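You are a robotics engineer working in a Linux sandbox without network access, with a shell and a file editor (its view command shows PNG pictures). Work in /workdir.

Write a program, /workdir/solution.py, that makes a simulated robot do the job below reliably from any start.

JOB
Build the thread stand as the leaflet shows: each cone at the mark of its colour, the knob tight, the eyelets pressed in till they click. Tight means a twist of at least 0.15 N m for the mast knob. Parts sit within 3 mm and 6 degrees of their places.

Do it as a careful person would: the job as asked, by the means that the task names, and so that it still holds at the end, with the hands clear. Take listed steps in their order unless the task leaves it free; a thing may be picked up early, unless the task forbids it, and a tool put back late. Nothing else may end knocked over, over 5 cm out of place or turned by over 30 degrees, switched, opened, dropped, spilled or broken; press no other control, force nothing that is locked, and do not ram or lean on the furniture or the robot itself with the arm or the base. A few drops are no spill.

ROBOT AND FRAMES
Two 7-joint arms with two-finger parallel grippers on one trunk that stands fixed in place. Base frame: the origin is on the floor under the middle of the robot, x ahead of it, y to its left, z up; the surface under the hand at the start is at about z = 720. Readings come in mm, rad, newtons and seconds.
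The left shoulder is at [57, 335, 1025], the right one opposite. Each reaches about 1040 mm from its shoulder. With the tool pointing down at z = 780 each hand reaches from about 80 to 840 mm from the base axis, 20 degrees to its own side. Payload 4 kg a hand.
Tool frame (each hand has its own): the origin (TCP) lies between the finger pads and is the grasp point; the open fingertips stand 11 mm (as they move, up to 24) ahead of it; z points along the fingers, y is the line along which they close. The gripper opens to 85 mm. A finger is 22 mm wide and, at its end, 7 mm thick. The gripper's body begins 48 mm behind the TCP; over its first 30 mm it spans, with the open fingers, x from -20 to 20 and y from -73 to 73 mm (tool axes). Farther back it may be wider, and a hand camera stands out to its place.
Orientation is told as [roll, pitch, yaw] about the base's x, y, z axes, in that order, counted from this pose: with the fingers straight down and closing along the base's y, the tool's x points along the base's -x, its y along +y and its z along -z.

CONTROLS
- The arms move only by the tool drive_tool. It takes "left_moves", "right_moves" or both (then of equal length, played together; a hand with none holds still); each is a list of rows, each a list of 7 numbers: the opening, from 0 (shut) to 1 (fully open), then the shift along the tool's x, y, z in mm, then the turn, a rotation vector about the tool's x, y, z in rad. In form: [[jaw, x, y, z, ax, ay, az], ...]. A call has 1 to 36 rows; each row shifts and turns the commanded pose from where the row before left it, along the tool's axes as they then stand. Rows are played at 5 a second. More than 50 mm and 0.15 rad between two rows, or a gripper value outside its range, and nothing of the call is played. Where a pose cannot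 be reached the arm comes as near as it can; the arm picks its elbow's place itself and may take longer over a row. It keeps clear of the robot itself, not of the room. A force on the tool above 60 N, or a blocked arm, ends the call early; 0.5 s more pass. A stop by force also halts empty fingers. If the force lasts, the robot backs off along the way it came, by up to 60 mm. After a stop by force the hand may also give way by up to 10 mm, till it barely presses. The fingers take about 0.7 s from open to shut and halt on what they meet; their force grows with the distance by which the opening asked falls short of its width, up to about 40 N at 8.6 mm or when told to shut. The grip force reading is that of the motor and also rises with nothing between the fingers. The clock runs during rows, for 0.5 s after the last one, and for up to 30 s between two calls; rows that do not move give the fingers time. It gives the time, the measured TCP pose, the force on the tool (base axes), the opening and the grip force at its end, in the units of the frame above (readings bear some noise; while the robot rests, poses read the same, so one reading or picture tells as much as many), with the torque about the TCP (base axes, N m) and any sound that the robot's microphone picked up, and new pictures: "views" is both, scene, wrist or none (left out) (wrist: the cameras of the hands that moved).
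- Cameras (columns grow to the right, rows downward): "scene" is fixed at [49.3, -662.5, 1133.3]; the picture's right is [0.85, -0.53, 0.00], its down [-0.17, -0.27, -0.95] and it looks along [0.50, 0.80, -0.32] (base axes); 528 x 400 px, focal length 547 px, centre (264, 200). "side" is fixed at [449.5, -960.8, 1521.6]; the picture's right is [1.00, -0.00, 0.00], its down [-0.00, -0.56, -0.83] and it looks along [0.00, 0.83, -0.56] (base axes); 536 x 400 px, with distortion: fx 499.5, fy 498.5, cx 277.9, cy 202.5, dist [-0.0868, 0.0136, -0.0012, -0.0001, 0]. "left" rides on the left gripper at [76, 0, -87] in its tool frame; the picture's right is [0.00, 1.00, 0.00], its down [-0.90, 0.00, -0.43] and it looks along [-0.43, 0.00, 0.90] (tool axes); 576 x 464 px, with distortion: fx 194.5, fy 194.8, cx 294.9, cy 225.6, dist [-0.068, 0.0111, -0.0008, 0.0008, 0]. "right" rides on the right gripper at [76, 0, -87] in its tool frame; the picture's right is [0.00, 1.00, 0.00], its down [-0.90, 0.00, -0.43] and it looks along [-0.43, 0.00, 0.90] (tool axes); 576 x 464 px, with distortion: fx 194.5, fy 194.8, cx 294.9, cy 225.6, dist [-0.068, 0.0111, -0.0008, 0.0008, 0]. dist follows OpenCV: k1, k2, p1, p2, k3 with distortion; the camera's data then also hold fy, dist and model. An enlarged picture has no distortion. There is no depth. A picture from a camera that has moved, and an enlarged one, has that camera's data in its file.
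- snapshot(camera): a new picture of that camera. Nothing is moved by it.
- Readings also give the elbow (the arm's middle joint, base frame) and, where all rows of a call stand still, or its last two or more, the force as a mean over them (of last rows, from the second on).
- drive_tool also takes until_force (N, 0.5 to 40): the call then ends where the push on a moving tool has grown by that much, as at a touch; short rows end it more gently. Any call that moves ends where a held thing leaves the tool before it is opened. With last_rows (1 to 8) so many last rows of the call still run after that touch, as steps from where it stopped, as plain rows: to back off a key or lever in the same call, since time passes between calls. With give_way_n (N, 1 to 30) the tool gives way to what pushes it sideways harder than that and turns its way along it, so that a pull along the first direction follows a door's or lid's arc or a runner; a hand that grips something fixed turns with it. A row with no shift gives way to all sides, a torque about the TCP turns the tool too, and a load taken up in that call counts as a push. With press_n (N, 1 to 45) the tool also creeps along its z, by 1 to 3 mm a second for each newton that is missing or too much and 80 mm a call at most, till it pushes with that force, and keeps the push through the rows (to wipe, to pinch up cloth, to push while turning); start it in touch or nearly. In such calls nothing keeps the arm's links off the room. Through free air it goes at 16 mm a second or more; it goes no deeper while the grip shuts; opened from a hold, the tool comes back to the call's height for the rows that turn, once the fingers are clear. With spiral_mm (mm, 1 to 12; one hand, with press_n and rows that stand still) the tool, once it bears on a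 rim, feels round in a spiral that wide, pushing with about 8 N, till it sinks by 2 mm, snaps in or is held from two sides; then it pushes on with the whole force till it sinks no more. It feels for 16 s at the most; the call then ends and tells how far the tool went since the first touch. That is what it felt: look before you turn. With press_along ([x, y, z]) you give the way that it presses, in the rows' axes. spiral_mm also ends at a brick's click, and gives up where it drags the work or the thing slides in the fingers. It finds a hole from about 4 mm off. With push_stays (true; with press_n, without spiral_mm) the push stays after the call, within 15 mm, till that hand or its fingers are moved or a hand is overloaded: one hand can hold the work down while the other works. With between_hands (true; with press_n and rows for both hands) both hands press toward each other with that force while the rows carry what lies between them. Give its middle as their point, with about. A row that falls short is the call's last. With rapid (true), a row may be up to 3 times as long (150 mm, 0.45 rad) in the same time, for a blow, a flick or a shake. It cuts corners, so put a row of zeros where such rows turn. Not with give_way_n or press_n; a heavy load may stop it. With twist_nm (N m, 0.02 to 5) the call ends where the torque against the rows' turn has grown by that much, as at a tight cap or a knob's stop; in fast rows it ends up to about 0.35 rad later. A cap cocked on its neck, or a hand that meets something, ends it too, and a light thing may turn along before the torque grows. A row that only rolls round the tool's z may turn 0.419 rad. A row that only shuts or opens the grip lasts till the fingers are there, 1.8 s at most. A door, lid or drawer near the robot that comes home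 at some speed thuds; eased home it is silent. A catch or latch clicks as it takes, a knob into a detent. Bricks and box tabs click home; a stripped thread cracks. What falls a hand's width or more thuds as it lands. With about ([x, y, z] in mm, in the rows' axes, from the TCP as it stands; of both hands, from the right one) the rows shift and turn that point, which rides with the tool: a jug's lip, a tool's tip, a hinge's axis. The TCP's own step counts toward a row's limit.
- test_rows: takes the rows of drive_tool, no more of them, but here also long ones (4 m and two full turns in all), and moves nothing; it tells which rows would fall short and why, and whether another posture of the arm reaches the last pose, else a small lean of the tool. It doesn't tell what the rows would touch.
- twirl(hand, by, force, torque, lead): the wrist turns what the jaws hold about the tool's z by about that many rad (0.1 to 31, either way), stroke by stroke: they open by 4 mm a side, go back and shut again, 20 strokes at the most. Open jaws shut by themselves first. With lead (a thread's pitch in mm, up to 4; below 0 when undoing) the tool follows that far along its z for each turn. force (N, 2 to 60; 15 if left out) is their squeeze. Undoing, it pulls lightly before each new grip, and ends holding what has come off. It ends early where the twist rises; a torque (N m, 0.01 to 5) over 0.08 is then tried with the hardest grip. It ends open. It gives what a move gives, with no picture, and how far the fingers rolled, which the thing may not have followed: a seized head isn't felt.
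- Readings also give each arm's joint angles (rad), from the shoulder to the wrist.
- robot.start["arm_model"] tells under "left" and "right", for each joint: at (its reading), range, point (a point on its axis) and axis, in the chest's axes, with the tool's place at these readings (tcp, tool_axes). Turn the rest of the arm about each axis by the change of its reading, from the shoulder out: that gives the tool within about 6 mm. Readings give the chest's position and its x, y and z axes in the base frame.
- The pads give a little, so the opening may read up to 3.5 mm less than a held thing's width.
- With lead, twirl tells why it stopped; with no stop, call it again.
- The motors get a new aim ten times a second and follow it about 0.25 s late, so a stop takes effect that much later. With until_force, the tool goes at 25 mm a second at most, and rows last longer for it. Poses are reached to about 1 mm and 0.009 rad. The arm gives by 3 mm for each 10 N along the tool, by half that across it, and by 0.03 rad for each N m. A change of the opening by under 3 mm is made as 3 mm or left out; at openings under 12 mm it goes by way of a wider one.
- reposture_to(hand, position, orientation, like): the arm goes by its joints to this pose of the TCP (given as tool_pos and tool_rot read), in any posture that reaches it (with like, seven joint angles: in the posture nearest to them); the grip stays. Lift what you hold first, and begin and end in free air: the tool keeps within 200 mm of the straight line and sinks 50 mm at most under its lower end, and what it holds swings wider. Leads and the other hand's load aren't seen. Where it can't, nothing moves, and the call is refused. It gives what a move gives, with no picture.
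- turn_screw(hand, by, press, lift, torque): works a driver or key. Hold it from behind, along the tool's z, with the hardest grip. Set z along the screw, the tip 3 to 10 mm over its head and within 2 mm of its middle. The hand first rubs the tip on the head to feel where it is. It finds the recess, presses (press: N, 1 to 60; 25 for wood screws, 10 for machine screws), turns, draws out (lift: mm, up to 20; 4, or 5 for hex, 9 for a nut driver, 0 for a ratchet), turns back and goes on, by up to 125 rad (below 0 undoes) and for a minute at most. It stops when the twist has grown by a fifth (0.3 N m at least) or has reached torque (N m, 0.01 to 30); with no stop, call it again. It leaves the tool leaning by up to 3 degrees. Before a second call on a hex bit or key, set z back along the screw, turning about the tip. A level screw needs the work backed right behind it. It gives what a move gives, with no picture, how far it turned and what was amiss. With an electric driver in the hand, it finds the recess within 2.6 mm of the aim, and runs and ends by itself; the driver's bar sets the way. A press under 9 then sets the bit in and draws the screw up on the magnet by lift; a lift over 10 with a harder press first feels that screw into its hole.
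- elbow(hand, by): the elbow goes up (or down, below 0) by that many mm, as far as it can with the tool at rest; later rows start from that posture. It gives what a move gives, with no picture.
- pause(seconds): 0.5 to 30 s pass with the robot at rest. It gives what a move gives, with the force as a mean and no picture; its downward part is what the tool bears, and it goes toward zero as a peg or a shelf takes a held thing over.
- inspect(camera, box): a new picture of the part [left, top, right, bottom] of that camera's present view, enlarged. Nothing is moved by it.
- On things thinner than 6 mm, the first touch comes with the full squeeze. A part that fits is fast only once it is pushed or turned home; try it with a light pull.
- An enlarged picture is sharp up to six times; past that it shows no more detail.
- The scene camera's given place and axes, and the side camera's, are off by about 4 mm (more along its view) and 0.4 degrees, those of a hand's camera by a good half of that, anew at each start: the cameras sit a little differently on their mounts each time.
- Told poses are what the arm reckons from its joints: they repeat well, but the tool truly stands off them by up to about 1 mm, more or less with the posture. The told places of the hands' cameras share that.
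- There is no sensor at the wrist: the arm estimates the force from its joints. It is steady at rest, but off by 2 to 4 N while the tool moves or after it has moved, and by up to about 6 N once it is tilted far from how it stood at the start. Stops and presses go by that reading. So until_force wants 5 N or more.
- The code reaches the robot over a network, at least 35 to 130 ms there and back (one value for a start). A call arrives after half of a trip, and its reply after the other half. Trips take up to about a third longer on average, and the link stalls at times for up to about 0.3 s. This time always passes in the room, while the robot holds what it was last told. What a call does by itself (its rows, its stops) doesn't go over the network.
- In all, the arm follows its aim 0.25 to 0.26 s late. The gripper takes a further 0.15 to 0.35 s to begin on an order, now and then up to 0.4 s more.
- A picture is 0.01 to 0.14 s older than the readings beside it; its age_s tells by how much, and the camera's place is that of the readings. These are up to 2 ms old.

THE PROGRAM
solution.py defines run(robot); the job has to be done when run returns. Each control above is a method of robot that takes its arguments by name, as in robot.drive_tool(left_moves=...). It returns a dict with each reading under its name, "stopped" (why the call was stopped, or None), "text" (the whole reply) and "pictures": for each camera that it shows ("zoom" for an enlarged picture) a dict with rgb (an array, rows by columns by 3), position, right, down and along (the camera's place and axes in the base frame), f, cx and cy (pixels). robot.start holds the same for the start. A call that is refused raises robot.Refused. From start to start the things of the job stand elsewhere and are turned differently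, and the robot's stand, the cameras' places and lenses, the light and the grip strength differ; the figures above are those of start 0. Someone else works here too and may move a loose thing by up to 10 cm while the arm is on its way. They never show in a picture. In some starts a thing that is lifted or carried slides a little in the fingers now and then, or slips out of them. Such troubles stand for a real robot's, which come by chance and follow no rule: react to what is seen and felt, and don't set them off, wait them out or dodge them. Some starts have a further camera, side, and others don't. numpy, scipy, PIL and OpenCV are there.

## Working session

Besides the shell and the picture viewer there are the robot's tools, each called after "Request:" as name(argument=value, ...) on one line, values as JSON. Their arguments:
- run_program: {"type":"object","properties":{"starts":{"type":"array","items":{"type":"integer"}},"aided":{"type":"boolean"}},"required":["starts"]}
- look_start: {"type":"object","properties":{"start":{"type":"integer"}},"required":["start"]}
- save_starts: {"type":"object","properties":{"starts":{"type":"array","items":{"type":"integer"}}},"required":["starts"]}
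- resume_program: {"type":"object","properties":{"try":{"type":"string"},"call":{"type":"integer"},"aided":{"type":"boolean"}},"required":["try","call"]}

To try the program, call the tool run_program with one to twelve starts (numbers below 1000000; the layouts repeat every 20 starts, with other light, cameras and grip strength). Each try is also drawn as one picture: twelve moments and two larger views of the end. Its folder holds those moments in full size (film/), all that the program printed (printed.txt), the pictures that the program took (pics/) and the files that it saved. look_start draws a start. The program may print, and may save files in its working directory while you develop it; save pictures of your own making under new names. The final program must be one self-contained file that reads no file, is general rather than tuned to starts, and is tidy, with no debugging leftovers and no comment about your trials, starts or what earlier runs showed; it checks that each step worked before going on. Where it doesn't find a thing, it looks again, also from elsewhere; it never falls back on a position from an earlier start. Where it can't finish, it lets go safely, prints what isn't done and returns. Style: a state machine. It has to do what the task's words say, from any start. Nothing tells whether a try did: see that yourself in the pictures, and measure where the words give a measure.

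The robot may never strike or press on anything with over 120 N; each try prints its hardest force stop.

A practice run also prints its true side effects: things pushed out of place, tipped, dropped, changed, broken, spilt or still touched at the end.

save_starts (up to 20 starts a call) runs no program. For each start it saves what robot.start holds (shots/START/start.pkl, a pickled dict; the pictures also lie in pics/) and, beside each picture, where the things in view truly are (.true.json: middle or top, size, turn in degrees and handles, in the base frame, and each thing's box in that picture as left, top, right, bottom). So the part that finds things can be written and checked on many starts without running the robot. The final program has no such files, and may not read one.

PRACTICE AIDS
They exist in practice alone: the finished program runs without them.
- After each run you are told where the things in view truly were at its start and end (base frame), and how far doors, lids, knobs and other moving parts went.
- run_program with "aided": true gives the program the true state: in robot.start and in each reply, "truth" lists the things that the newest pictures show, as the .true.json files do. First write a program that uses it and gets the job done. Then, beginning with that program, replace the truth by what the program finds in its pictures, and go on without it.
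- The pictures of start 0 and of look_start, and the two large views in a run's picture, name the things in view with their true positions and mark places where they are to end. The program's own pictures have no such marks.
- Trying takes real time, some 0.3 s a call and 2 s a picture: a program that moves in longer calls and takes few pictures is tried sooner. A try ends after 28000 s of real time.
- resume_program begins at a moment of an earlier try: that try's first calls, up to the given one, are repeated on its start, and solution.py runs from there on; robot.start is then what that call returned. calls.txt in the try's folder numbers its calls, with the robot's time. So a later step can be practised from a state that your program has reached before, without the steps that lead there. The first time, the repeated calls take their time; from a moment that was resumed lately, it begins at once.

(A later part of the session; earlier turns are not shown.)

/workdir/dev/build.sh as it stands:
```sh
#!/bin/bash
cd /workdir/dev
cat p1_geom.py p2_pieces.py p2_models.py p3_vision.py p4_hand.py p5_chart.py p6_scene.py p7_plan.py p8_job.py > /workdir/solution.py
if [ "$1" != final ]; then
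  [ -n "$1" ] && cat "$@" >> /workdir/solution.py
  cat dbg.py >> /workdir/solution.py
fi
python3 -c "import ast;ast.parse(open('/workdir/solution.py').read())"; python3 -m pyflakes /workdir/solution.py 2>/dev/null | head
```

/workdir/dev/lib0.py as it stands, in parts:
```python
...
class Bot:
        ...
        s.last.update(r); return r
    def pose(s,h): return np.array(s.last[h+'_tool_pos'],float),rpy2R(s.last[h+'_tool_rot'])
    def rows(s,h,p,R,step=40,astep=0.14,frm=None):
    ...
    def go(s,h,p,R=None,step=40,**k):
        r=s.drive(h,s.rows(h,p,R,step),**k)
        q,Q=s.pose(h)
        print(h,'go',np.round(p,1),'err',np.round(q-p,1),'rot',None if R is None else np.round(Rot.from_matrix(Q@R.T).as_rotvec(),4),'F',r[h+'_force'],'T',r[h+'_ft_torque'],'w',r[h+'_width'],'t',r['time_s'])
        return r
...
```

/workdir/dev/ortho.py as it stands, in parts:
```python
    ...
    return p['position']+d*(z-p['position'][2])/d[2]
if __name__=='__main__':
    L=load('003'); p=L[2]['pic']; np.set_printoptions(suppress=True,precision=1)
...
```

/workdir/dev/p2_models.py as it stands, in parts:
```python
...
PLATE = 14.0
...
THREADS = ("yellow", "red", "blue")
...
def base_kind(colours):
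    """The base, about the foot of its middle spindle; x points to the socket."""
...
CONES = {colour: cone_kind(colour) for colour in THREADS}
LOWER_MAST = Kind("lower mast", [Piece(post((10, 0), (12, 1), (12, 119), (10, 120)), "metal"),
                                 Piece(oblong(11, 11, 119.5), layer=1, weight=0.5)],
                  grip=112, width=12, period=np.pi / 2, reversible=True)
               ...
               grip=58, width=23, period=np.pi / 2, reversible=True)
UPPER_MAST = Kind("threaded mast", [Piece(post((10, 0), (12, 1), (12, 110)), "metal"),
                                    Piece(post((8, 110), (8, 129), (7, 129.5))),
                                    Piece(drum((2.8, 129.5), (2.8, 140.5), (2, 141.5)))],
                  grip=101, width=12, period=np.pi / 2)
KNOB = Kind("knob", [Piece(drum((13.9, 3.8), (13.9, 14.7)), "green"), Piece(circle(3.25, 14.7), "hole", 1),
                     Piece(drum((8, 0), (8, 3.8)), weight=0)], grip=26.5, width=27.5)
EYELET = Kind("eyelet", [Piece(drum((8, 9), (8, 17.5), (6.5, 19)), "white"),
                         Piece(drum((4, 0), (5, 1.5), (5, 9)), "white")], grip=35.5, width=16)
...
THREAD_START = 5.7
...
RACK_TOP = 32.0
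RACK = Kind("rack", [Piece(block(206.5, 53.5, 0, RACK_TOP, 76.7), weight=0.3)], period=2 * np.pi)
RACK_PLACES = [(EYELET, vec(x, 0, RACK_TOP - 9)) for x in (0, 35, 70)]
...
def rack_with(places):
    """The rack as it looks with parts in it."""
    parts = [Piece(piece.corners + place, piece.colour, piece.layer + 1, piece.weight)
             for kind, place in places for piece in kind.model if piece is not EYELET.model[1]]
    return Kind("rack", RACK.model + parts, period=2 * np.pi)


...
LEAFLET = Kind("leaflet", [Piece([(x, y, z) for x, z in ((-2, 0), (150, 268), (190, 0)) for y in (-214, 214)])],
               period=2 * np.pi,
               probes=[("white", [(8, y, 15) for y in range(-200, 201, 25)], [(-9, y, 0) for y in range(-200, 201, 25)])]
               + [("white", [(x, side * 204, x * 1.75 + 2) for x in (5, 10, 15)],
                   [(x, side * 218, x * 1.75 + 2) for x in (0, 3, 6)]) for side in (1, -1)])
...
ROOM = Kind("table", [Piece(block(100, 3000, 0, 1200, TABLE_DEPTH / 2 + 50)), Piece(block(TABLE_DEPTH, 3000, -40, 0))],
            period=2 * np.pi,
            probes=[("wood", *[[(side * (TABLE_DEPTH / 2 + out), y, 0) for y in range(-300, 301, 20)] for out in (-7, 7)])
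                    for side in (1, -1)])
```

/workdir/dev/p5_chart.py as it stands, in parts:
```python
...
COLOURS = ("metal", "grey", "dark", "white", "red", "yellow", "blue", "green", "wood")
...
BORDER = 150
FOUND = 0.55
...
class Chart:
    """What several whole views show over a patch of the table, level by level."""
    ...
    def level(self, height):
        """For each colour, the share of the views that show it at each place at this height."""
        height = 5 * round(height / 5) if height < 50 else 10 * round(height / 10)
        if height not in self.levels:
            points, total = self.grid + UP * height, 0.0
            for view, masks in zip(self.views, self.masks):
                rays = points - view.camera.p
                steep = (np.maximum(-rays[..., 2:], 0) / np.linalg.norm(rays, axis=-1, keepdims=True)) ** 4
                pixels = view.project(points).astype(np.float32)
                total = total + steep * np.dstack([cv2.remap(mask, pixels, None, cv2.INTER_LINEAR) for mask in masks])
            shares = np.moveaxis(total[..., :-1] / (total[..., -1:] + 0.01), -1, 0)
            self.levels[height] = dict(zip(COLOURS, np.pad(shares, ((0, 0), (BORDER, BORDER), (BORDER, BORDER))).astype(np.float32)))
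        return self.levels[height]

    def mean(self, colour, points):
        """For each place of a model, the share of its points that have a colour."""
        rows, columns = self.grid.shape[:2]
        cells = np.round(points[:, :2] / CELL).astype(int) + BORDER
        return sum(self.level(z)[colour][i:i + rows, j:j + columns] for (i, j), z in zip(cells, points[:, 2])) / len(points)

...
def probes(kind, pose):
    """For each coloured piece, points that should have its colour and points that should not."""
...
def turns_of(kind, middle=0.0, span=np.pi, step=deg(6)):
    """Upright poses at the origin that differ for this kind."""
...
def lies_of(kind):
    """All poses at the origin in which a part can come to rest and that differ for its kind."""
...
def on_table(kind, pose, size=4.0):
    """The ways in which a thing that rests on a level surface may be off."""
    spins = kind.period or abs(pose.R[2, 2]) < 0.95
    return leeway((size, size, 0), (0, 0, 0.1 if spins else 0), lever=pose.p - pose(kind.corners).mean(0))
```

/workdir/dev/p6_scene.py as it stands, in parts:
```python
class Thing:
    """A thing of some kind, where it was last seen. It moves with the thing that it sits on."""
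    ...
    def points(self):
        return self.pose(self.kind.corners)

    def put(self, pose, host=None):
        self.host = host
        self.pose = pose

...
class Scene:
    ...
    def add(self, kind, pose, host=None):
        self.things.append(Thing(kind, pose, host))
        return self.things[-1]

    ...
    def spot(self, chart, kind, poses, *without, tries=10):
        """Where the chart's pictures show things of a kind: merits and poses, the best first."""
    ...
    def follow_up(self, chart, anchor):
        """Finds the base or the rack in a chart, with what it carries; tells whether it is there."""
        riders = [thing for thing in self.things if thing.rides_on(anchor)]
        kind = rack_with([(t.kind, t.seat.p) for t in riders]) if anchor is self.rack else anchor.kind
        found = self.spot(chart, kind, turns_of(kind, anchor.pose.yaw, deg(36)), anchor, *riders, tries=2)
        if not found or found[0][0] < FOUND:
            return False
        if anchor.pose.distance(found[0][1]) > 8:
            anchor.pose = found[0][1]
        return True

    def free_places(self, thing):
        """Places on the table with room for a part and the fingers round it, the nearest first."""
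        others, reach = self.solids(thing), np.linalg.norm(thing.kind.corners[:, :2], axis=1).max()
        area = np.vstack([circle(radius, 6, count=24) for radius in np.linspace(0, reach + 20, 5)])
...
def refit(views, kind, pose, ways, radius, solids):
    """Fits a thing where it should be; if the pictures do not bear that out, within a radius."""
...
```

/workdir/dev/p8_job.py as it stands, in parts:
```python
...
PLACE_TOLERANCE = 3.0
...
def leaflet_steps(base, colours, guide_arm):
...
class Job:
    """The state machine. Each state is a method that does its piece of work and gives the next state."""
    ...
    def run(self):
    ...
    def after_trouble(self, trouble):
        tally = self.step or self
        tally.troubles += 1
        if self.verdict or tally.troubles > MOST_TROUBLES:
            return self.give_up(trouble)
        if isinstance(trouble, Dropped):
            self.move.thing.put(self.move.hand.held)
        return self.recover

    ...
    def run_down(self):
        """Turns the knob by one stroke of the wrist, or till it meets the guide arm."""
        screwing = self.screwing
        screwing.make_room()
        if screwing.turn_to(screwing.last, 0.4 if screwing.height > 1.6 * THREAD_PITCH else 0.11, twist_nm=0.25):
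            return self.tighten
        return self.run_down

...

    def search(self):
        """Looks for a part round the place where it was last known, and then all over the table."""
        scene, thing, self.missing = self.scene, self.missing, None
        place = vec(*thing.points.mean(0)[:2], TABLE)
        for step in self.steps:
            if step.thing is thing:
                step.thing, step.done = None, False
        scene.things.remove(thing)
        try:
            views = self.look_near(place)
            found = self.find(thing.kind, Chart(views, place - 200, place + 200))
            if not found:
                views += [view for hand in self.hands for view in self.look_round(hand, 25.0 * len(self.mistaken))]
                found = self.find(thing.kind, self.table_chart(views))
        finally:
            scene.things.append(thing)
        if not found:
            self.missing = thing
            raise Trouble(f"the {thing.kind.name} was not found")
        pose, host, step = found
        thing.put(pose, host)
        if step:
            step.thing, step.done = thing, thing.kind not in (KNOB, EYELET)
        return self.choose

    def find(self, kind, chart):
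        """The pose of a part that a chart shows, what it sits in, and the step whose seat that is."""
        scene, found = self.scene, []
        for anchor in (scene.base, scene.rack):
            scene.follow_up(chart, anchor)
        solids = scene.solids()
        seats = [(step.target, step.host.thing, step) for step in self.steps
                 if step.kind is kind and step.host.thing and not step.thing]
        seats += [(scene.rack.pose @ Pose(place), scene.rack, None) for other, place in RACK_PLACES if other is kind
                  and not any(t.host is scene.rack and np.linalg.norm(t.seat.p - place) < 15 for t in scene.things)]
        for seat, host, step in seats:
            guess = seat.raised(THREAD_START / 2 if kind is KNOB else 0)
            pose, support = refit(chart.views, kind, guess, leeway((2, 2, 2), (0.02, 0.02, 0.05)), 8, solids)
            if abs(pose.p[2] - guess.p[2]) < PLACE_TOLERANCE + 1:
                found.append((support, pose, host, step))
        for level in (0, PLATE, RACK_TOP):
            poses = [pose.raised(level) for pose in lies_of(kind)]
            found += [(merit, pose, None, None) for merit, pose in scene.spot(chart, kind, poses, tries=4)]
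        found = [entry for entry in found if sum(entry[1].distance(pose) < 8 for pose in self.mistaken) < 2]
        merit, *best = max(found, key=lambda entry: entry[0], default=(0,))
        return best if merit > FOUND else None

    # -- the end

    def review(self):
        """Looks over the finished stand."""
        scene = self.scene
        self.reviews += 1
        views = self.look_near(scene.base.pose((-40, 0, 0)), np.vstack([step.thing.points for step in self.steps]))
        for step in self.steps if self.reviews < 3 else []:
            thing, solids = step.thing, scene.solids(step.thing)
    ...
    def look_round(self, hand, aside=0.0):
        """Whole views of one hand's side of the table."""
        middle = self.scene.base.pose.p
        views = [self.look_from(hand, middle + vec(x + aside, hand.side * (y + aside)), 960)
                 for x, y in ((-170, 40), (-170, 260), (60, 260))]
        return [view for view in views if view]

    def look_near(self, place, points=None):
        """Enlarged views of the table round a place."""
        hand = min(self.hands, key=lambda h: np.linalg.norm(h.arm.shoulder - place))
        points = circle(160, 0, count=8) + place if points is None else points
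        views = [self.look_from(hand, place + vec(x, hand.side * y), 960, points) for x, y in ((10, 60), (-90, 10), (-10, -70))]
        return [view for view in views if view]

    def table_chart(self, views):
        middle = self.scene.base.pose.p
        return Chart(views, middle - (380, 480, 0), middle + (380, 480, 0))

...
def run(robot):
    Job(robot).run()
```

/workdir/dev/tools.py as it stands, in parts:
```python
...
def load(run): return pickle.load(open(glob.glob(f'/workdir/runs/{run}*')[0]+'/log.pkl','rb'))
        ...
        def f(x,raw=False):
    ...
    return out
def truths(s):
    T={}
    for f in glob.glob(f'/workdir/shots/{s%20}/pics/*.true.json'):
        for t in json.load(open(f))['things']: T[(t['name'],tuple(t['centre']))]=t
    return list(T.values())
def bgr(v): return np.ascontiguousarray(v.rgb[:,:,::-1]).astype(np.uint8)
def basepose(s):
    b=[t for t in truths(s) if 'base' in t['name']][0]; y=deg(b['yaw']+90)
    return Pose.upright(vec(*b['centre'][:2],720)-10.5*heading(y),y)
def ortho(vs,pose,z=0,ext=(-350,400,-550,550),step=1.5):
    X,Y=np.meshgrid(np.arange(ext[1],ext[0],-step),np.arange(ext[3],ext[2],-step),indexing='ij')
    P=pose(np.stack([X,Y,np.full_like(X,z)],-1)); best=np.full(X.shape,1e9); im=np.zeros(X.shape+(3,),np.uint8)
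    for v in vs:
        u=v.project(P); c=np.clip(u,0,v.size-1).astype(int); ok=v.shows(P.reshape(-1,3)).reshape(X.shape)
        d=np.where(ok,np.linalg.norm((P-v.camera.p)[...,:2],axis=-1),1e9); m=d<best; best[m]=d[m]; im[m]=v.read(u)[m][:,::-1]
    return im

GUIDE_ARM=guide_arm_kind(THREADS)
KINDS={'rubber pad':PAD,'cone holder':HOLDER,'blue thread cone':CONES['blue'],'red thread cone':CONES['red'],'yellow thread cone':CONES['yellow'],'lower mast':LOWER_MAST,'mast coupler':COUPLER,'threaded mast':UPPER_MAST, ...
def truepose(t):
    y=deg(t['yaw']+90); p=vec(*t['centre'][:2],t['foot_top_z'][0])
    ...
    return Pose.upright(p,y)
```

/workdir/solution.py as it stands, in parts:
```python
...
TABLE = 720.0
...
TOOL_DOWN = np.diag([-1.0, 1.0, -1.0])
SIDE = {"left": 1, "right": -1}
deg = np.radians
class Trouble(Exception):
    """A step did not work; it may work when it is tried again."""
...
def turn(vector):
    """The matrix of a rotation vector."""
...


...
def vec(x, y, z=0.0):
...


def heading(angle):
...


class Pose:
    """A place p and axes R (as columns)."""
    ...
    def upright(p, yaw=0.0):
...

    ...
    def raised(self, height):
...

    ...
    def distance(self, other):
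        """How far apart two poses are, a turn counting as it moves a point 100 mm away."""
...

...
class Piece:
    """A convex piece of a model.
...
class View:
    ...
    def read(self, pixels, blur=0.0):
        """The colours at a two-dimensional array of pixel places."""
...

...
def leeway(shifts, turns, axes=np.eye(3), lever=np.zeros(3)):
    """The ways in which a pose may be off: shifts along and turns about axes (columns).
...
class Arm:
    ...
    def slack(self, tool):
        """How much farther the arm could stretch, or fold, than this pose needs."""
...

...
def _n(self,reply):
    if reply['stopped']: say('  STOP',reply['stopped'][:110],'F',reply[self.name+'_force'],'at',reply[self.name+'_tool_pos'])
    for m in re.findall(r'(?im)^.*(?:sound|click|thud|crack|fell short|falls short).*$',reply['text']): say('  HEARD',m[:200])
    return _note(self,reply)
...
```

View /tmp/m.png

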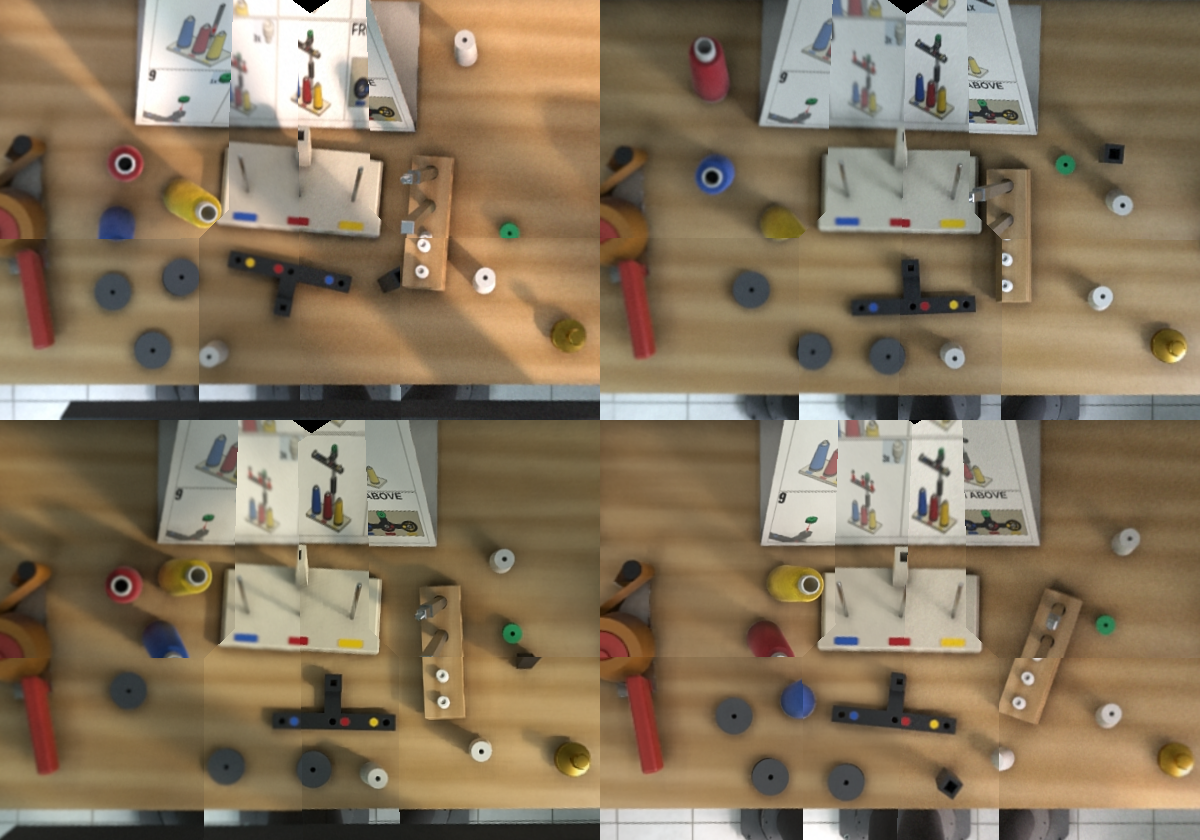

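```bash
cd /workdir/dev; python3 - <<'E'
def sub(f,a,b):
    s=open(f).read(); assert s.count(a)==1,(f,a,s.count(a)); open(f,'w').write(s.replace(a,b))
sub('p2_models.py','''    """The rack as it looks with parts in it."""
    parts = [Piece(piece.corners + place, piece.colour, piece.layer + 1, piece.weight)
''','''    """The rack as it looks with parts in it. Standing masts mirror the wood and have no colour."""
    parts = [Piece(piece.corners + place, piece.colour if kind is EYELET else None, piece.layer + 1, piece.weight)
''')
sub('p5_chart.py','''            shares = np.moveaxis(total[..., :-1] / (total[..., -1:] + 0.01), -1, 0)
            self.levels[height] = dict(zip(COLOURS, np.pad(shares, ((0, 0), (BORDER, BORDER), (BORDER, BORDER))).astype(np.float32)))
''','''            shares = np.moveaxis(total[..., :-1] / (total[..., -1:] + 0.01), -1, 0).astype(np.float32)
            self.levels[height] = {colour: np.pad(share, BORDER, "edge") for colour, share in zip(COLOURS, shares)}
''')
sub('p6_scene.py','''        kind = rack_with([(t.kind, t.seat.p) for t in riders]) if anchor is self.rack else anchor.kind
        found = self.spot(chart, kind, turns_of(kind, anchor.pose.yaw, deg(36)), anchor, *riders, tries=2)
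        if not found or found[0][0] < FOUND:
            return False
        if anchor.pose.distance(found[0][1]) > 8:
            anchor.pose = found[0][1]
        return True
''','''        kind = rack_with([(t.kind, t.seat.p) for t in riders]) if anchor is self.rack else anchor.kind
        hiding = self.solids(anchor, *riders) if anchor is self.rack else self.solids(anchor)
        if fit(chart.views, kind.model, anchor.pose, on_table(kind, anchor.pose, 1.0), 3.0, hiding)[1] > 0.5:
            return True
        found = [entry for pose in turns_of(kind, anchor.pose.yaw, deg(32), deg(8)) if probes(kind, pose)
                 for entry in self.spot(chart, kind, [pose], anchor, *riders, tries=1)]
        merit, pose = max(found, key=lambda entry: entry[0], default=(0, None))
        if merit > FOUND:
            anchor.pose = pose
        return merit > FOUND
''')
s=open('p8_job.py').read()
a=s.index('    def search(self):'); b=s.index('    # -- the end')
s=s[:a]+'''    def search(self):
        """Looks for a part round the place where it was last known, and then all over the table."""
        thing = self.missing
        place = vec(*thing.points.mean(0)[:2], TABLE)
        for step in self.steps:
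            if step.thing is thing:
                step.thing, step.done = None, False
        views = self.look_near(place)
        found = self.find(thing, Chart(views, place - 200, place + 200))
        if not found:
            views += [view for hand in self.hands for view in self.look_round(hand, 15.0 * self.step.troubles)]
            found = self.find(thing, self.table_chart(views))
        if not found:
            raise Trouble(f"the {thing.kind.name} was not found")
        pose, host, step = found
        thing.put(pose, host)
        if step:
            step.thing, step.done = thing, thing.kind not in (KNOB, EYELET)
        self.missing = None
        return self.choose

    def find(self, thing, chart):
        """The pose of a part that a chart shows, what it sits in, and the step whose seat that is."""
        scene, kind, found = self.scene, thing.kind, []
        for anchor in (scene.base, scene.rack):
            scene.follow_up(chart, anchor)
        solids = scene.solids(thing)
        taken = [other.seat.p for other in scene.things if other.host is scene.rack and other is not thing]
        seats = [(step.target, step.host.thing, step) for step in self.steps
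                 if step.kind is kind and step.host.thing and not step.thing]
        seats += [(scene.rack.pose @ Pose(place), scene.rack, None) for other, place in RACK_PLACES
                  if other is kind and all(np.linalg.norm(p - place) > 15 for p in taken)]
        for seat, host, step in seats:
            guess = seat.raised(THREAD_START / 2 if kind is KNOB else 0)
            pose, support = refit(chart.views, kind, guess, leeway((2, 2, 2), (0.02, 0.02, 0.05)), 8, solids)
            if abs(pose.p[2] - guess.p[2]) < PLACE_TOLERANCE + 1:
                found.append((support, pose, host, step))
        for level in (0, PLATE, RACK_TOP):
            poses = [pose.raised(level) for pose in lies_of(kind)]
            found += [(merit, pose, None, None) for merit, pose in scene.spot(chart, kind, poses, thing, tries=4)]
        found = [entry for entry in found if sum(entry[1].distance(pose) < 8 for pose in self.mistaken) < 2]
        merit, *best = max(found, key=lambda entry: entry[0], default=(0,))
        return best if merit > FOUND else None

'''+s[b:]
s=s.replace('''            self.move.thing.put(self.move.hand.held)
        return self.recover''','''            last = self.move.hand.held
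            self.move.thing.put(last.raised(TABLE - last(self.move.thing.kind.corners)[:, 2].min()))
        return self.recover''')
open('p8_job.py','w').write(s)
E
cat > lint.py <<'E'
import ast,sys,builtins,symtable,re
src=open(sys.argv[1]).read(); top=symtable.symtable(src,'x','exec')
G={s.get_name() for s in top.get_symbols() if s.is_assigned() or s.is_imported() or s.is_namespace()}|set(dir(builtins))
def walk(t):
    for s in t.get_symbols():
        if s.is_global() and s.is_referenced() and s.get_name() not in G: print('undefined',s.get_name(),'in',t.get_name())
        if t.get_type()=='function' and s.is_local() and not s.is_referenced() and not s.get_name().startswith(('_','.')) and s.get_name()!='self' and not any(s.get_name() in [x.get_name() for x in c.get_symbols()] for c in t.get_children()): print('unused',s.get_name(),'in',t.get_name())
    for c in t.get_children(): walk(c)
walk(top)
T=ast.parse(src)
for n in ast.walk(T):
    if isinstance(n,(ast.FunctionDef,ast.ClassDef)) and not n.name.startswith('__') and len(re.findall(r'\b'+n.name+r'\b',src))<2: print('never used',n.name)
for g in G-set(dir(builtins)):
    if len(re.findall(r'\b'+g+r'\b',src))<2: print('never used',g)
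print([i+1 for i,l in enumerate(src.split('\n')) if len(l)>120],'long lines')
E
./build.sh final; python3 lint.py ../solution.py
cat > mock.py <<'E'
# kinematic mock: flow, planner and routes on the true layouts
import sys,pickle,glob,json,time
exec(open('/workdir/solution.py').read())
src=open('/workdir/dev/tools.py').read()
exec(src[src.index('def truths'):src.index('def bgr')]); exec(src[src.index('def basepose'):src.index('def ortho')]); exec(src[src.index('GUIDE_ARM='):])
np.set_printoptions(suppress=True,linewidth=200,precision=1)
MOUNT=Pose([75.6,0,-86.4],np.array([[0,1,0],[-.9028,0,-.43],[-.43,0,.9028]]).T)
class R:
    class Refused(Exception): pass
    def __init__(s,n):
        s.start=pickle.load(open(f'/workdir/shots/{n}/start.pkl','rb')); s.t=0; s.calls=0; s.pics=0; s.job=None; s.minslack=99
        s.P={h:Pose(s.start[h+'_tool_pos'],Rotation.from_euler('xyz',s.start[h+'_tool_rot']).as_matrix()@TOOL_DOWN) for h in SIDE}; s.w={h:85. for h in SIDE}
    def reply(s,stopped=None):
        s.calls+=1; r=dict(stopped=stopped,text='',time_s=s.t)
        for h in SIDE:
            r[h+'_tool_pos']=s.P[h].p; r[h+'_tool_rot']=Rotation.from_matrix(s.P[h].R@TOOL_DOWN).as_euler('xyz'); r[h+'_width']=s.w[h]; r[h+'_force']=[0,0,40]; r[h+'_ft_torque']=[0,0,.4]
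        return r
    def drive_tool(s,left_moves=None,right_moves=None,**o):
        h='left' if left_moves else 'right'; rows=left_moves or right_moves; assert len(rows)<=36
        for r in rows:
            r=np.array(r); pure=np.abs(r[[1,2,4,5]]).max()<1e-5
            assert np.linalg.norm(r[1:4])<=50 and np.linalg.norm(r[4:])<=(.419 if pure else .15),r
            s.P[h]=s.P[h]@Pose(r[1:4],turn(r[4:])); s.t+=.2
            if s.job: s.minslack=min(s.minslack,[x for x in s.job.hands if x.name==h][0].arm.slack(s.P[h]))
        m=s.job and s.job.move; w=rows[-1][0]*85
        s.w[h]=max(w,m.thing.kind.width) if m and m.hand.name==h else w; s.t+=.5
        return s.reply('twist' if 'twist_nm' in o and s.job.screwing.height<0 else None)
    def pause(s,seconds): s.t+=seconds; return s.reply()
    def reposture_to(s,hand,position,orientation,like): s.P[hand]=Pose(position,Rotation.from_euler('xyz',orientation).as_matrix()@TOOL_DOWN); s.t+=3; return s.reply()
    def pic(s,h):
        c=s.P[h]@MOUNT; s.pics+=1; s.t+=.5
        return dict(rgb=np.zeros((464,576,3),np.uint8),position=c.p,right=c.R[:,0],down=c.R[:,1],along=c.R[:,2],f=194,cx=290,cy=228)
    def snapshot(s,camera): return dict(pictures={camera:s.pic(camera)})
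    def inspect(s,camera,box): return dict(pictures={'zoom':s.pic(camera)})
def fit(views,model,pose,*a,**k): return pose,1.
def setup(job,n):
    sc=job.scene; b=basepose(n); sc.base=sc.add(base_kind(THREADS),b); T=truths(n); job.uncalibrated=[]
    sc.add(LEAFLET,Pose(b.p+(105,0,0))); sc.room=Thing(ROOM,Pose((b.p[0]+10,0,720)))
    lm,um=[[truepose(t) for t in T if t['name']==k][0] for k in('lower mast','threaded mast')]; y=np.arctan2(*(um.p-lm.p)[1::-1])
    sc.rack=sc.add(RACK,Pose.upright(vec(*lm.p[:2],720)-111.5*heading(y),y))
    for k,p in RACK_PLACES: sc.add(k,sc.rack.pose@Pose(p),sc.rack)
    for t in T:
        k=KINDS.get(t['name'])
        if k and k not in(EYELET,LOWER_MAST,UPPER_MAST):
            p=truepose(t); p.p[2]=720; sc.homes.append(vec(*sc.add(k,p).points.mean(0)[:2],720))
    job.steps=leaflet_steps(sc.base,THREADS,GUIDE_ARM); return job.choose
def main(n,hook=None,verbose=False):
    r=R(n); job=Job(r); r.job=job; job.find_base=lambda: setup(job,n); out=[]; t0=time.time(); worst=[0,'']
    hook and hook(job,r,out)
    ap=job.approach; at=job.after_trouble
    def approach():
        m=job.move; l=[round(np.degrees(np.pi-(p@m.grasp).tilt)) for p in(m.thing.pose,m.target)]
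        out.append(m.thing.kind.name[:3]+m.hand.name[0].upper()+(f'{l}' if any(l) else '')+('' if m.host else 'T')); return ap()
    def after(t): out.append(f'!{t}!'); return at(t)
    job.approach=approach; job.after_trouble=after
    for name in 'choose carry approach review'.split():
        def w(f,name=name):
            def g():
                t=time.time()
                try: return f()
                finally:
                    if time.time()-t>worst[0]: worst[:]=round(time.time()-t,1),name
            return g
        setattr(job,name,w(getattr(job,name)))
    job.run(); print(n,' '.join(out),f'sim {r.t:.0f} calls {r.calls} pics {r.pics} slack {r.minslack:.0f} cpu {time.time()-t0:.0f}',worst,flush=True)
if __name__=='__main__':
    for n in sys.argv[1:]: main(int(n))
E
time python3 mock.py 0
```

```text
unused pose in solids_of
unused depth in oblong
unused width in oblong
unused z in oblong
unused x in oblong
unused y in oblong
unused corner in oblong
unused x in drum
unused y in drum
unused flip in symmetries
unused stretch in held_model
unused eye in __init__
unused lever in leeway
unused trial in misfit
unused side in limb
unused pixels in level
unused kind in guesses
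unused ways in probes
unused middle in turns_of
unused without in solids
unused others in free_places
unused area in free_places
unused radius in match
unused low in gap
unused high in gap
unused low in strain
unused high in strain
unused rise in best_grip
unused solids in best_grip
unused widening in clear
unused on_pad in leaflet_steps
unused readings in __init__
unused placed in choose
unused yaws in plan_to_seat
unused rest in plan_to_table
unused side in plan_to_table
unused solids in plan_set_down
unused rest in plan_set_down
unused taken in find
unused level in find
unused hand in look_round
unused aside in look_round
unused middle in look_round
unused hand in look_near
unused down in check_hold
unused pivot in check_hold
[271, 319, 327, 567, 801, 840, 1161, 1207, 1353, 1413, 1418, 1452, 1609, 1644, 1748] long lines
Not finished, because the eyelet does not go home. Not in place: eyelet, eyelet, eyelet.
0 padL padL padL[16, 16] conR conL[8, 8] conR[24, 24] yelL redL bluL lowR couR thrL guiL knoR[0, 2] eyeL !the eyelet does not go home! eyeL !the eyelet does not go home! eyeL !the eyelet does not go home! eyeL !the eyelet does not go home! eyeL !the eyelet does not go home! eyeL !the eyelet does not go home! eyeL !the eyelet does not go home! eyeL !the eyelet does not go home! eyeL !the eyelet does not go home! sim 1008 calls 587 pics 170 slack -0 cpu 20 [2.0, 'choose']
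real	0m21.118s
user	0m20.535s
sys	0m0.682s
```

```bash
cd /workdir/dev; python3 - <<'E'
s=open('mock.py').read()
s=s.replace("        for r in rows:\n","        if o.get('until_force')==8: return s.reply('force')\n        for r in rows:\n")
open('mock.py','w').write(s)
s=open('lint.py').read()
s='\n'.join(l for l in s.split('\n') if "print('unused'" not in l)
open('lint.py','w').write(s)
E
(python3 mock.py 0 1 2 3 4 5 6 7 8 9 > /tmp/a.txt 2>&1 &  python3 mock.py 10 11 12 13 14 15 16 17 18 19 > /tmp/b.txt 2>&1; wait); cat /tmp/a.txt /tmp/b.txt | grep -v 'is built' | cut -c1-420
```

```text
0 padL padL padL[16, 16] conR conL[8, 8] conR[24, 24] yelL redL bluL lowR couR thrL guiL knoR[0, 2] eyeL eyeR eyeR sim 699 calls 389 pics 119 slack -0 cpu 9 [1.6, 'choose']
1 padR padL padR conR conR conL yelR redL bluL lowR couR thrR guiR[8, 8] knoR[0, 2] eyeR[8, 8] eyeR eyeR sim 695 calls 391 pics 119 slack 1 cpu 9 [1.7, 'choose']
2 padR padL padL[16, 16] conR conR conR[8, 8] yelR redL bluL lowR couR thrR guiR knoR[0, 2] eyeR eyeR eyeR sim 660 calls 383 pics 119 slack 1 cpu 8 [1.8, 'choose']
3 padL padL[16, 16] padL[16, 16] conR conR conL yelL redL bluL lowR couR thrR guiR knoR[0, 2] eyeR eyeR eyeL sim 676 calls 383 pics 119 slack 2 cpu 11 [2.5, 'choose']
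4 padR padL padL conR conR conR[16, 16] yelL redL bluL lowR couR thrR guiR knoR[0, 2] eyeR eyeR eyeR[16, 16] sim 686 calls 386 pics 119 slack 10 cpu 11 [1.9, 'choose']
5 padL padR padL[16, 16] conR conR conR yelL redL[24, 24] bluL lowR couR thrR guiL knoR[0, 2] eyeR eyeR eyeL sim 704 calls 389 pics 119 slack 1 cpu 12 [2.3, 'choose']
6 padL padL padL conR conR conL yelL redL bluL lowL couR thrL guiL[8, 8] knoR[8, 8] eyeL eyeL eyeL sim 818 calls 498 pics 119 slack -0 cpu 10 [2.3, 'choose']
7 padL padL[16, 16] padL[16, 16] conR conR conR yelL redL bluL lowR couR thrR guiR[8, 8] knoR[0, 2] eyeR eyeR eyeL !no clear way for the left hand! eyeL sim 655 calls 383 pics 119 slack 15 cpu 12 [2.0, 'approach']
8 padL padL padL[16, 16] conL conR conR[16, 16] yelL redL bluL lowR couR thrR guiR knoR[0, 2] eyeR eyeR eyeR sim 663 calls 382 pics 119 slack 20 cpu 11 [2.1, 'choose']
9 padL padR padL conL conR conR yelL redL bluL lowR couR thrL guiL knoR[8, 8] eyeR[16, 16] eyeR eyeR sim 779 calls 459 pics 119 slack -1 cpu 9 [1.9, 'choose']
10 padL padL padL conR conR conR[8, 8] yelL redL bluL lowL[8, 8] couR[16, 16] thrL[16, 16] guiLT guiL[16, 16] knoR[24, 24] eyeR[24, 24] eyeR[16, 16] eyeL sim 787 calls 440 pics 123 slack 0 cpu 9 [1.2, 'choose']
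11 padR padL padL[16, 16] conR conR conR[8, 8] yelR redL bluL lowR couR thrR guiL knoR[0, 2] eyeR eyeR eyeR sim 691 calls 393 pics 119 slack 2 cpu 11 [2.1, 'choose']
12 padL padL padL[16, 16] conR conL conL yelL redL bluL lowL couL thrL[8, 8] guiL knoR[24, 22] eyeL[16, 16] eyeL eyeL sim 828 calls 526 pics 119 slack 1 cpu 8 [1.3, 'choose']
13 padR padL padL conR conR conR yelR redL bluR lowR couR thrR guiR knoR[0, 2] eyeR eyeR eyeR[16, 16] sim 672 calls 385 pics 119 slack 1 cpu 9 [1.7, 'choose']
14 padL padR padL conL conR conR[8, 8] yelL redL bluL lowR couR thrR guiR knoR[0, 2] eyeR eyeR eyeR sim 682 calls 386 pics 119 slack 7 cpu 10 [1.7, 'choose']
15 padL padL padL conR conL conL yelL redL bluL lowL[8, 8] couL thrL[16, 16] guiL[8, 8] knoL[8, 9] eyeL[16, 16] eyeL[16, 16] eyeL[24, 24] sim 737 calls 402 pics 119 slack -0 cpu 7 [1.2, 'choose']
16 padL padL padL[16, 16] conR conR conL yelL redL bluL lowR couR thrR guiR knoR[16, 15] eyeR eyeR eyeR sim 747 calls 415 pics 119 slack -2 cpu 10 [2.0, 'choose']
17 padL padL padL[16, 16] conR conR conR[8, 8] yelL redL bluL lowR couR thrR guiL[8, 8] knoR[0, 2] eyeR eyeR eyeR sim 680 calls 386 pics 119 slack 13 cpu 11 [1.9, 'choose']
18 padL padL padL[16, 16] conR conR conR yelL redL bluL lowR couR thrR guiR knoR[0, 2] eyeR eyeR eyeR sim 654 calls 381 pics 119 slack 1 cpu 10 [1.9, 'choose']
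19 padL padL padL[16, 16] conR conL conR[8, 8] yelL redL bluL lowR couR thrR guiR knoR[0, 2] eyeR eyeR eyeR sim 680 calls 386 pics 119 slack 2 cpu 12 [2.6, 'choose']
```

```bash
cd /workdir/dev; ./build.sh
```

```text
(no output)
```

Request:
run_program(starts=[0,3,10,15], aided=true)

```text
start 0: the program ran to its end; ended at 1520 s after 1094 calls; force stops 0; side effects: none; picture: runs/015_start0/film.png
truly, at the start (base frame, mm): thread stand base middle [490.0, 108.0, 762.0], turned -95.0 degrees; rubber pad middle [341.0, 389.0, 724.0], turned 94.0 degrees; cone holder middle [356.0, -166.0, 740.0], turned -139.0 degrees; blue thread cone middle [445.0, 383.0, 774.0], turned -111.0 degrees; rubber pad middle [363.0, 288.0, 724.0], turned -96.0 degrees; cone holder middle [252.0, 234.0, 740.0], turned 179.0 degrees; red thread cone middle [535.0, 371.0, 774.0], turned -94.0 degrees; rubber pad middle [255.0, 331.0, 724.0], turned 74.0 degrees; cone holder middle [697.0, -138.0, 740.0], turned -81.0 degrees; yellow thread cone middle [485.0, 288.0, 774.0], turned -107.0 degrees; lower mast middle [476.0, -90.0, 787.0], turned -94.0 degrees; mast coupler middle [355.0, -22.0, 752.0], turned 27.0 degrees; threaded mast middle [522.0, -93.0, 798.0], turned -94.0 degrees; guide arm middle [344.0, 130.0, 730.0], turned 78.0 degrees; mast knob middle [434.0, -202.0, 727.0], turned 111.0 degrees; thread eyelet middle [365.0, -82.0, 752.0], turned -94.0 degrees
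truly, at the end (base frame, mm): thread stand base middle [490.0, 108.0, 762.0], turned -95.0 degrees; rubber pad middle [479.0, 109.0, 738.0], turned 74.0 degrees; cone holder middle [473.0, 32.0, 763.0], turned -129.0 degrees; blue thread cone middle [486.0, 187.0, 797.0], turned -130.0 degrees; rubber pad middle [472.0, 31.0, 738.0], turned -142.0 degrees; cone holder middle [485.0, 187.0, 763.0], turned 54.0 degrees; red thread cone middle [480.0, 108.0, 797.0], turned -128.0 degrees; rubber pad middle [485.0, 186.0, 738.0], turned -21.0 degrees; cone holder middle [479.0, 109.0, 763.0], turned -176.0 degrees; yellow thread cone middle [473.0, 32.0, 797.0], turned -142.0 degrees; lower mast middle [533.0, 104.0, 794.0], turned -95.0 degrees; mast coupler middle [533.0, 103.0, 856.0], turned 85.0 degrees; threaded mast middle [532.0, 100.0, 929.0], turned -95.0 degrees; guide arm middle [529.0, 71.0, 977.0], turned -5.0 degrees; mast knob middle [531.0, 97.0, 995.0], turned 88.0 degrees; thread eyelet middle [527.0, 44.0, 976.0], turned -96.0 degrees
The thread stand is built.
3298s real ['117:try_again:pad:the pad does not go in', '240:try_again:pad:the pad does not go in', '561:grip:coupler:the part left the fingers', '972:press:eyelet:the eyelet does not go home', '1039:press:eyelet:the eyelet does not go home'] 5

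start 3: the program ran to its end; ended at 1367 s after 809 calls; force stops 0; side effects: none; picture: runs/015_start3/film.png
truly, at the start (base frame, mm): thread stand base middle [498.0, 72.0, 762.0], turned -90.0 degrees; rubber pad middle [292.0, 322.0, 724.0], turned -120.0 degrees; cone holder middle [499.0, -202.0, 740.0], turned 109.0 degrees; blue thread cone middle [384.0, 227.0, 774.0], turned -109.0 degrees; rubber pad middle [248.0, 120.0, 724.0], turned -38.0 degrees; cone holder middle [565.0, -245.0, 740.0], turned 68.0 degrees; red thread cone middle [646.0, 343.0, 774.0], turned 115.0 degrees; rubber pad middle [280.0, 234.0, 724.0], turned -2.0 degrees; cone holder middle [276.0, -252.0, 740.0], turned -68.0 degrees; yellow thread cone middle [498.0, 269.0, 774.0], turned -113.0 degrees; lower mast middle [469.0, -105.0, 787.0], turned -95.0 degrees; mast coupler middle [459.0, -267.0, 752.0], turned -135.0 degrees; threaded mast middle [515.0, -109.0, 798.0], turned -95.0 degrees; guide arm middle [354.0, 75.0, 730.0], turned -98.0 degrees; mast knob middle [639.0, -197.0, 727.0], turned 47.0 degrees; thread eyelet middle [357.0, -95.0, 752.0], turned -95.0 degrees
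truly, at the end (base frame, mm): thread stand base middle [498.0, 72.0, 762.0], turned -90.0 degrees; rubber pad middle [487.0, 151.0, 738.0], turned -134.0 degrees; cone holder middle [487.0, 72.0, 763.0], turned -115.0 degrees; blue thread cone middle [486.0, 151.0, 797.0], turned -109.0 degrees; rubber pad middle [488.0, -5.0, 738.0], turned -22.0 degrees; cone holder middle [487.0, -6.0, 763.0], turned 98.0 degrees; red thread cone middle [487.0, 71.0, 797.0], turned 85.0 degrees; rubber pad middle [486.0, 72.0, 738.0], turned -51.0 degrees; yellow thread cone middle [487.0, -5.0, 797.0], turned -143.0 degrees; lower mast middle [540.0, 73.0, 794.0], turned 90.0 degrees; mast coupler middle [539.0, 73.0, 856.0], turned -90.0 degrees; threaded mast middle [536.0, 73.0, 929.0], turned 0.0 degrees; guide arm middle [507.0, 73.0, 976.0], turned -90.0 degrees; mast knob middle [639.0, -197.0, 727.0], turned 47.0 degrees; thread eyelet middle [357.0, -95.0, 752.0], turned -95.0 degrees; thread eyelet middle [392.0, -98.0, 752.0], turned -95.0 degrees
Not finished, because the guide arm was not found. Not in place: guide arm, knob, eyelet, eyelet, eyelet.
2087s real ['399:try_again:lower mast:the lower mast does not go in', '549:check:guide arm:the guide arm is not at its place', '581:search:guide arm:the guide arm was not found', '613:search:guide arm:the guide arm was not found', '645:search:guide arm:the guide arm was not found', '677:search:guide arm:the guide arm was not found'] 10

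start 10: the program ran to its end; ended at 1142 s after 727 calls; force stops 0; side effects: none; picture: runs/015_start10/film.png
truly, at the start (base frame, mm): thread stand base middle [638.0, 70.0, 762.0], turned -90.0 degrees; rubber pad middle [488.0, 320.0, 724.0], turned -83.0 degrees; cone holder middle [640.0, -248.0, 740.0], turned -65.0 degrees; blue thread cone middle [607.0, 283.0, 774.0], turned -102.0 degrees; rubber pad middle [521.0, 201.0, 724.0], turned -56.0 degrees; cone holder middle [504.0, -236.0, 740.0], turned 133.0 degrees; red thread cone middle [717.0, 326.0, 774.0], turned -86.0 degrees; rubber pad middle [428.0, 191.0, 724.0], turned 108.0 degrees; cone holder middle [426.0, -237.0, 740.0], turned -101.0 degrees; yellow thread cone middle [701.0, 243.0, 774.0], turned -176.0 degrees; lower mast middle [606.0, -139.0, 787.0], turned -101.0 degrees; mast coupler middle [746.0, -285.0, 752.0], turned 39.0 degrees; threaded mast middle [651.0, -147.0, 798.0], turned -101.0 degrees; guide arm middle [503.0, 30.0, 730.0], turned -88.0 degrees; mast knob middle [759.0, -221.0, 727.0], turned -52.0 degrees; thread eyelet middle [496.0, -118.0, 752.0], turned -101.0 degrees
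truly, at the end (base frame, mm): thread stand base middle [624.0, 75.0, 762.0], turned -83.0 degrees; rubber pad middle [604.0, 151.0, 738.0], turned -92.0 degrees; cone holder middle [613.0, 73.0, 763.0], turned -22.0 degrees; blue thread cone middle [605.0, 151.0, 797.0], turned -111.0 degrees; rubber pad middle [621.0, -4.0, 738.0], turned -65.0 degrees; cone holder middle [603.0, 151.0, 763.0], turned 158.0 degrees; red thread cone middle [612.0, 73.0, 797.0], turned -112.0 degrees; rubber pad middle [613.0, 73.0, 738.0], turned 114.0 degrees; cone holder middle [622.0, -4.0, 763.0], turned -88.0 degrees; yellow thread cone middle [622.0, -4.0, 797.0], turned 152.0 degrees; lower mast middle [666.0, 80.0, 794.0], turned -83.0 degrees; mast coupler middle [667.0, 80.0, 856.0], turned 97.0 degrees; threaded mast middle [670.0, 79.0, 929.0], turned -83.0 degrees; guide arm middle [699.0, 82.0, 978.0], turned 97.0 degrees; mast knob middle [674.0, 79.0, 1001.0], turned -37.0 degrees; thread eyelet middle [496.0, -118.0, 752.0], turned -101.0 degrees
Not finished, because the knob was not found. Not in place: knob, eyelet, eyelet, eyelet.
1726s real ['496:line_up:knob:the guide arm is not where it was', '498:carry:knob:the part left the fingers', '531:search:knob:the knob was not found', '563:search:knob:the knob was not found', '595:search:knob:the knob was not found', '627:search:knob:the knob was not found'] 9

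start 15: the program ran to its end; ended at 212 s after 100 calls; force stops 0; side effects: none; picture: runs/015_start15/film.png
truly, at the start (base frame, mm): thread stand base middle [653.0, 106.0, 762.0], turned -88.0 degrees; rubber pad middle [499.0, 371.0, 724.0], turned -64.0 degrees; cone holder middle [414.0, 154.0, 740.0], turned 39.0 degrees; blue thread cone middle [601.0, 356.0, 774.0], turned -97.0 degrees; rubber pad middle [535.0, 268.0, 724.0], turned 131.0 degrees; cone holder middle [446.0, -120.0, 740.0], turned 99.0 degrees; red thread cone middle [695.0, 384.0, 774.0], turned 28.0 degrees; rubber pad middle [404.0, 322.0, 724.0], turned 173.0 degrees; cone holder middle [387.0, -132.0, 740.0], turned 62.0 degrees; yellow thread cone middle [700.0, 305.0, 774.0], turned -90.0 degrees; lower mast middle [648.0, -97.0, 787.0], turned -101.0 degrees; mast coupler middle [441.0, -53.0, 752.0], turned 26.0 degrees; threaded mast middle [693.0, -106.0, 798.0], turned -101.0 degrees; guide arm middle [495.0, 122.0, 730.0], turned -91.0 degrees; mast knob middle [564.0, -210.0, 727.0], turned -111.0 degrees; thread eyelet middle [538.0, -75.0, 752.0], turned -101.0 degrees
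truly, at the end (base frame, mm): thread stand base middle [653.0, 106.0, 762.0], turned -88.0 degrees; rubber pad middle [499.0, 371.0, 724.0], turned -64.0 degrees; cone holder middle [414.0, 154.0, 740.0], turned 39.0 degrees; blue thread cone middle [601.0, 356.0, 774.0], turned -97.0 degrees; rubber pad middle [535.0, 268.0, 724.0], turned 131.0 degrees; cone holder middle [446.0, -120.0, 740.0], turned 99.0 degrees; red thread cone middle [695.0, 384.0, 774.0], turned 28.0 degrees; rubber pad middle [404.0, 322.0, 724.0], turned 173.0 degrees; cone holder middle [387.0, -132.0, 740.0], turned 62.0 degrees; yellow thread cone middle [700.0, 305.0, 774.0], turned -90.0 degrees; lower mast middle [648.0, -97.0, 787.0], turned -101.0 degrees; mast coupler middle [441.0, -53.0, 752.0], turned 26.0 degrees; threaded mast middle [693.0, -106.0, 798.0], turned -101.0 degrees; guide arm middle [495.0, 122.0, 730.0], turned -91.0 degrees; mast knob middle [564.0, -210.0, 727.0], turned -111.0 degrees; thread eyelet middle [538.0, -75.0, 752.0], turned -101.0 degrees
Not finished, because the right hand did not get to its place. Not in place: all parts.
194s real ['32:calibrate:the right hand did not get to its ', '40:calibrate:the right hand did not get to its ', '48:calibrate:the right hand did not get to its ', '56:calibrate:the right hand did not get to its ', '64:calibrate:the right hand did not get to its ', '72:calibrate:the right hand did not get to its '] 9
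```

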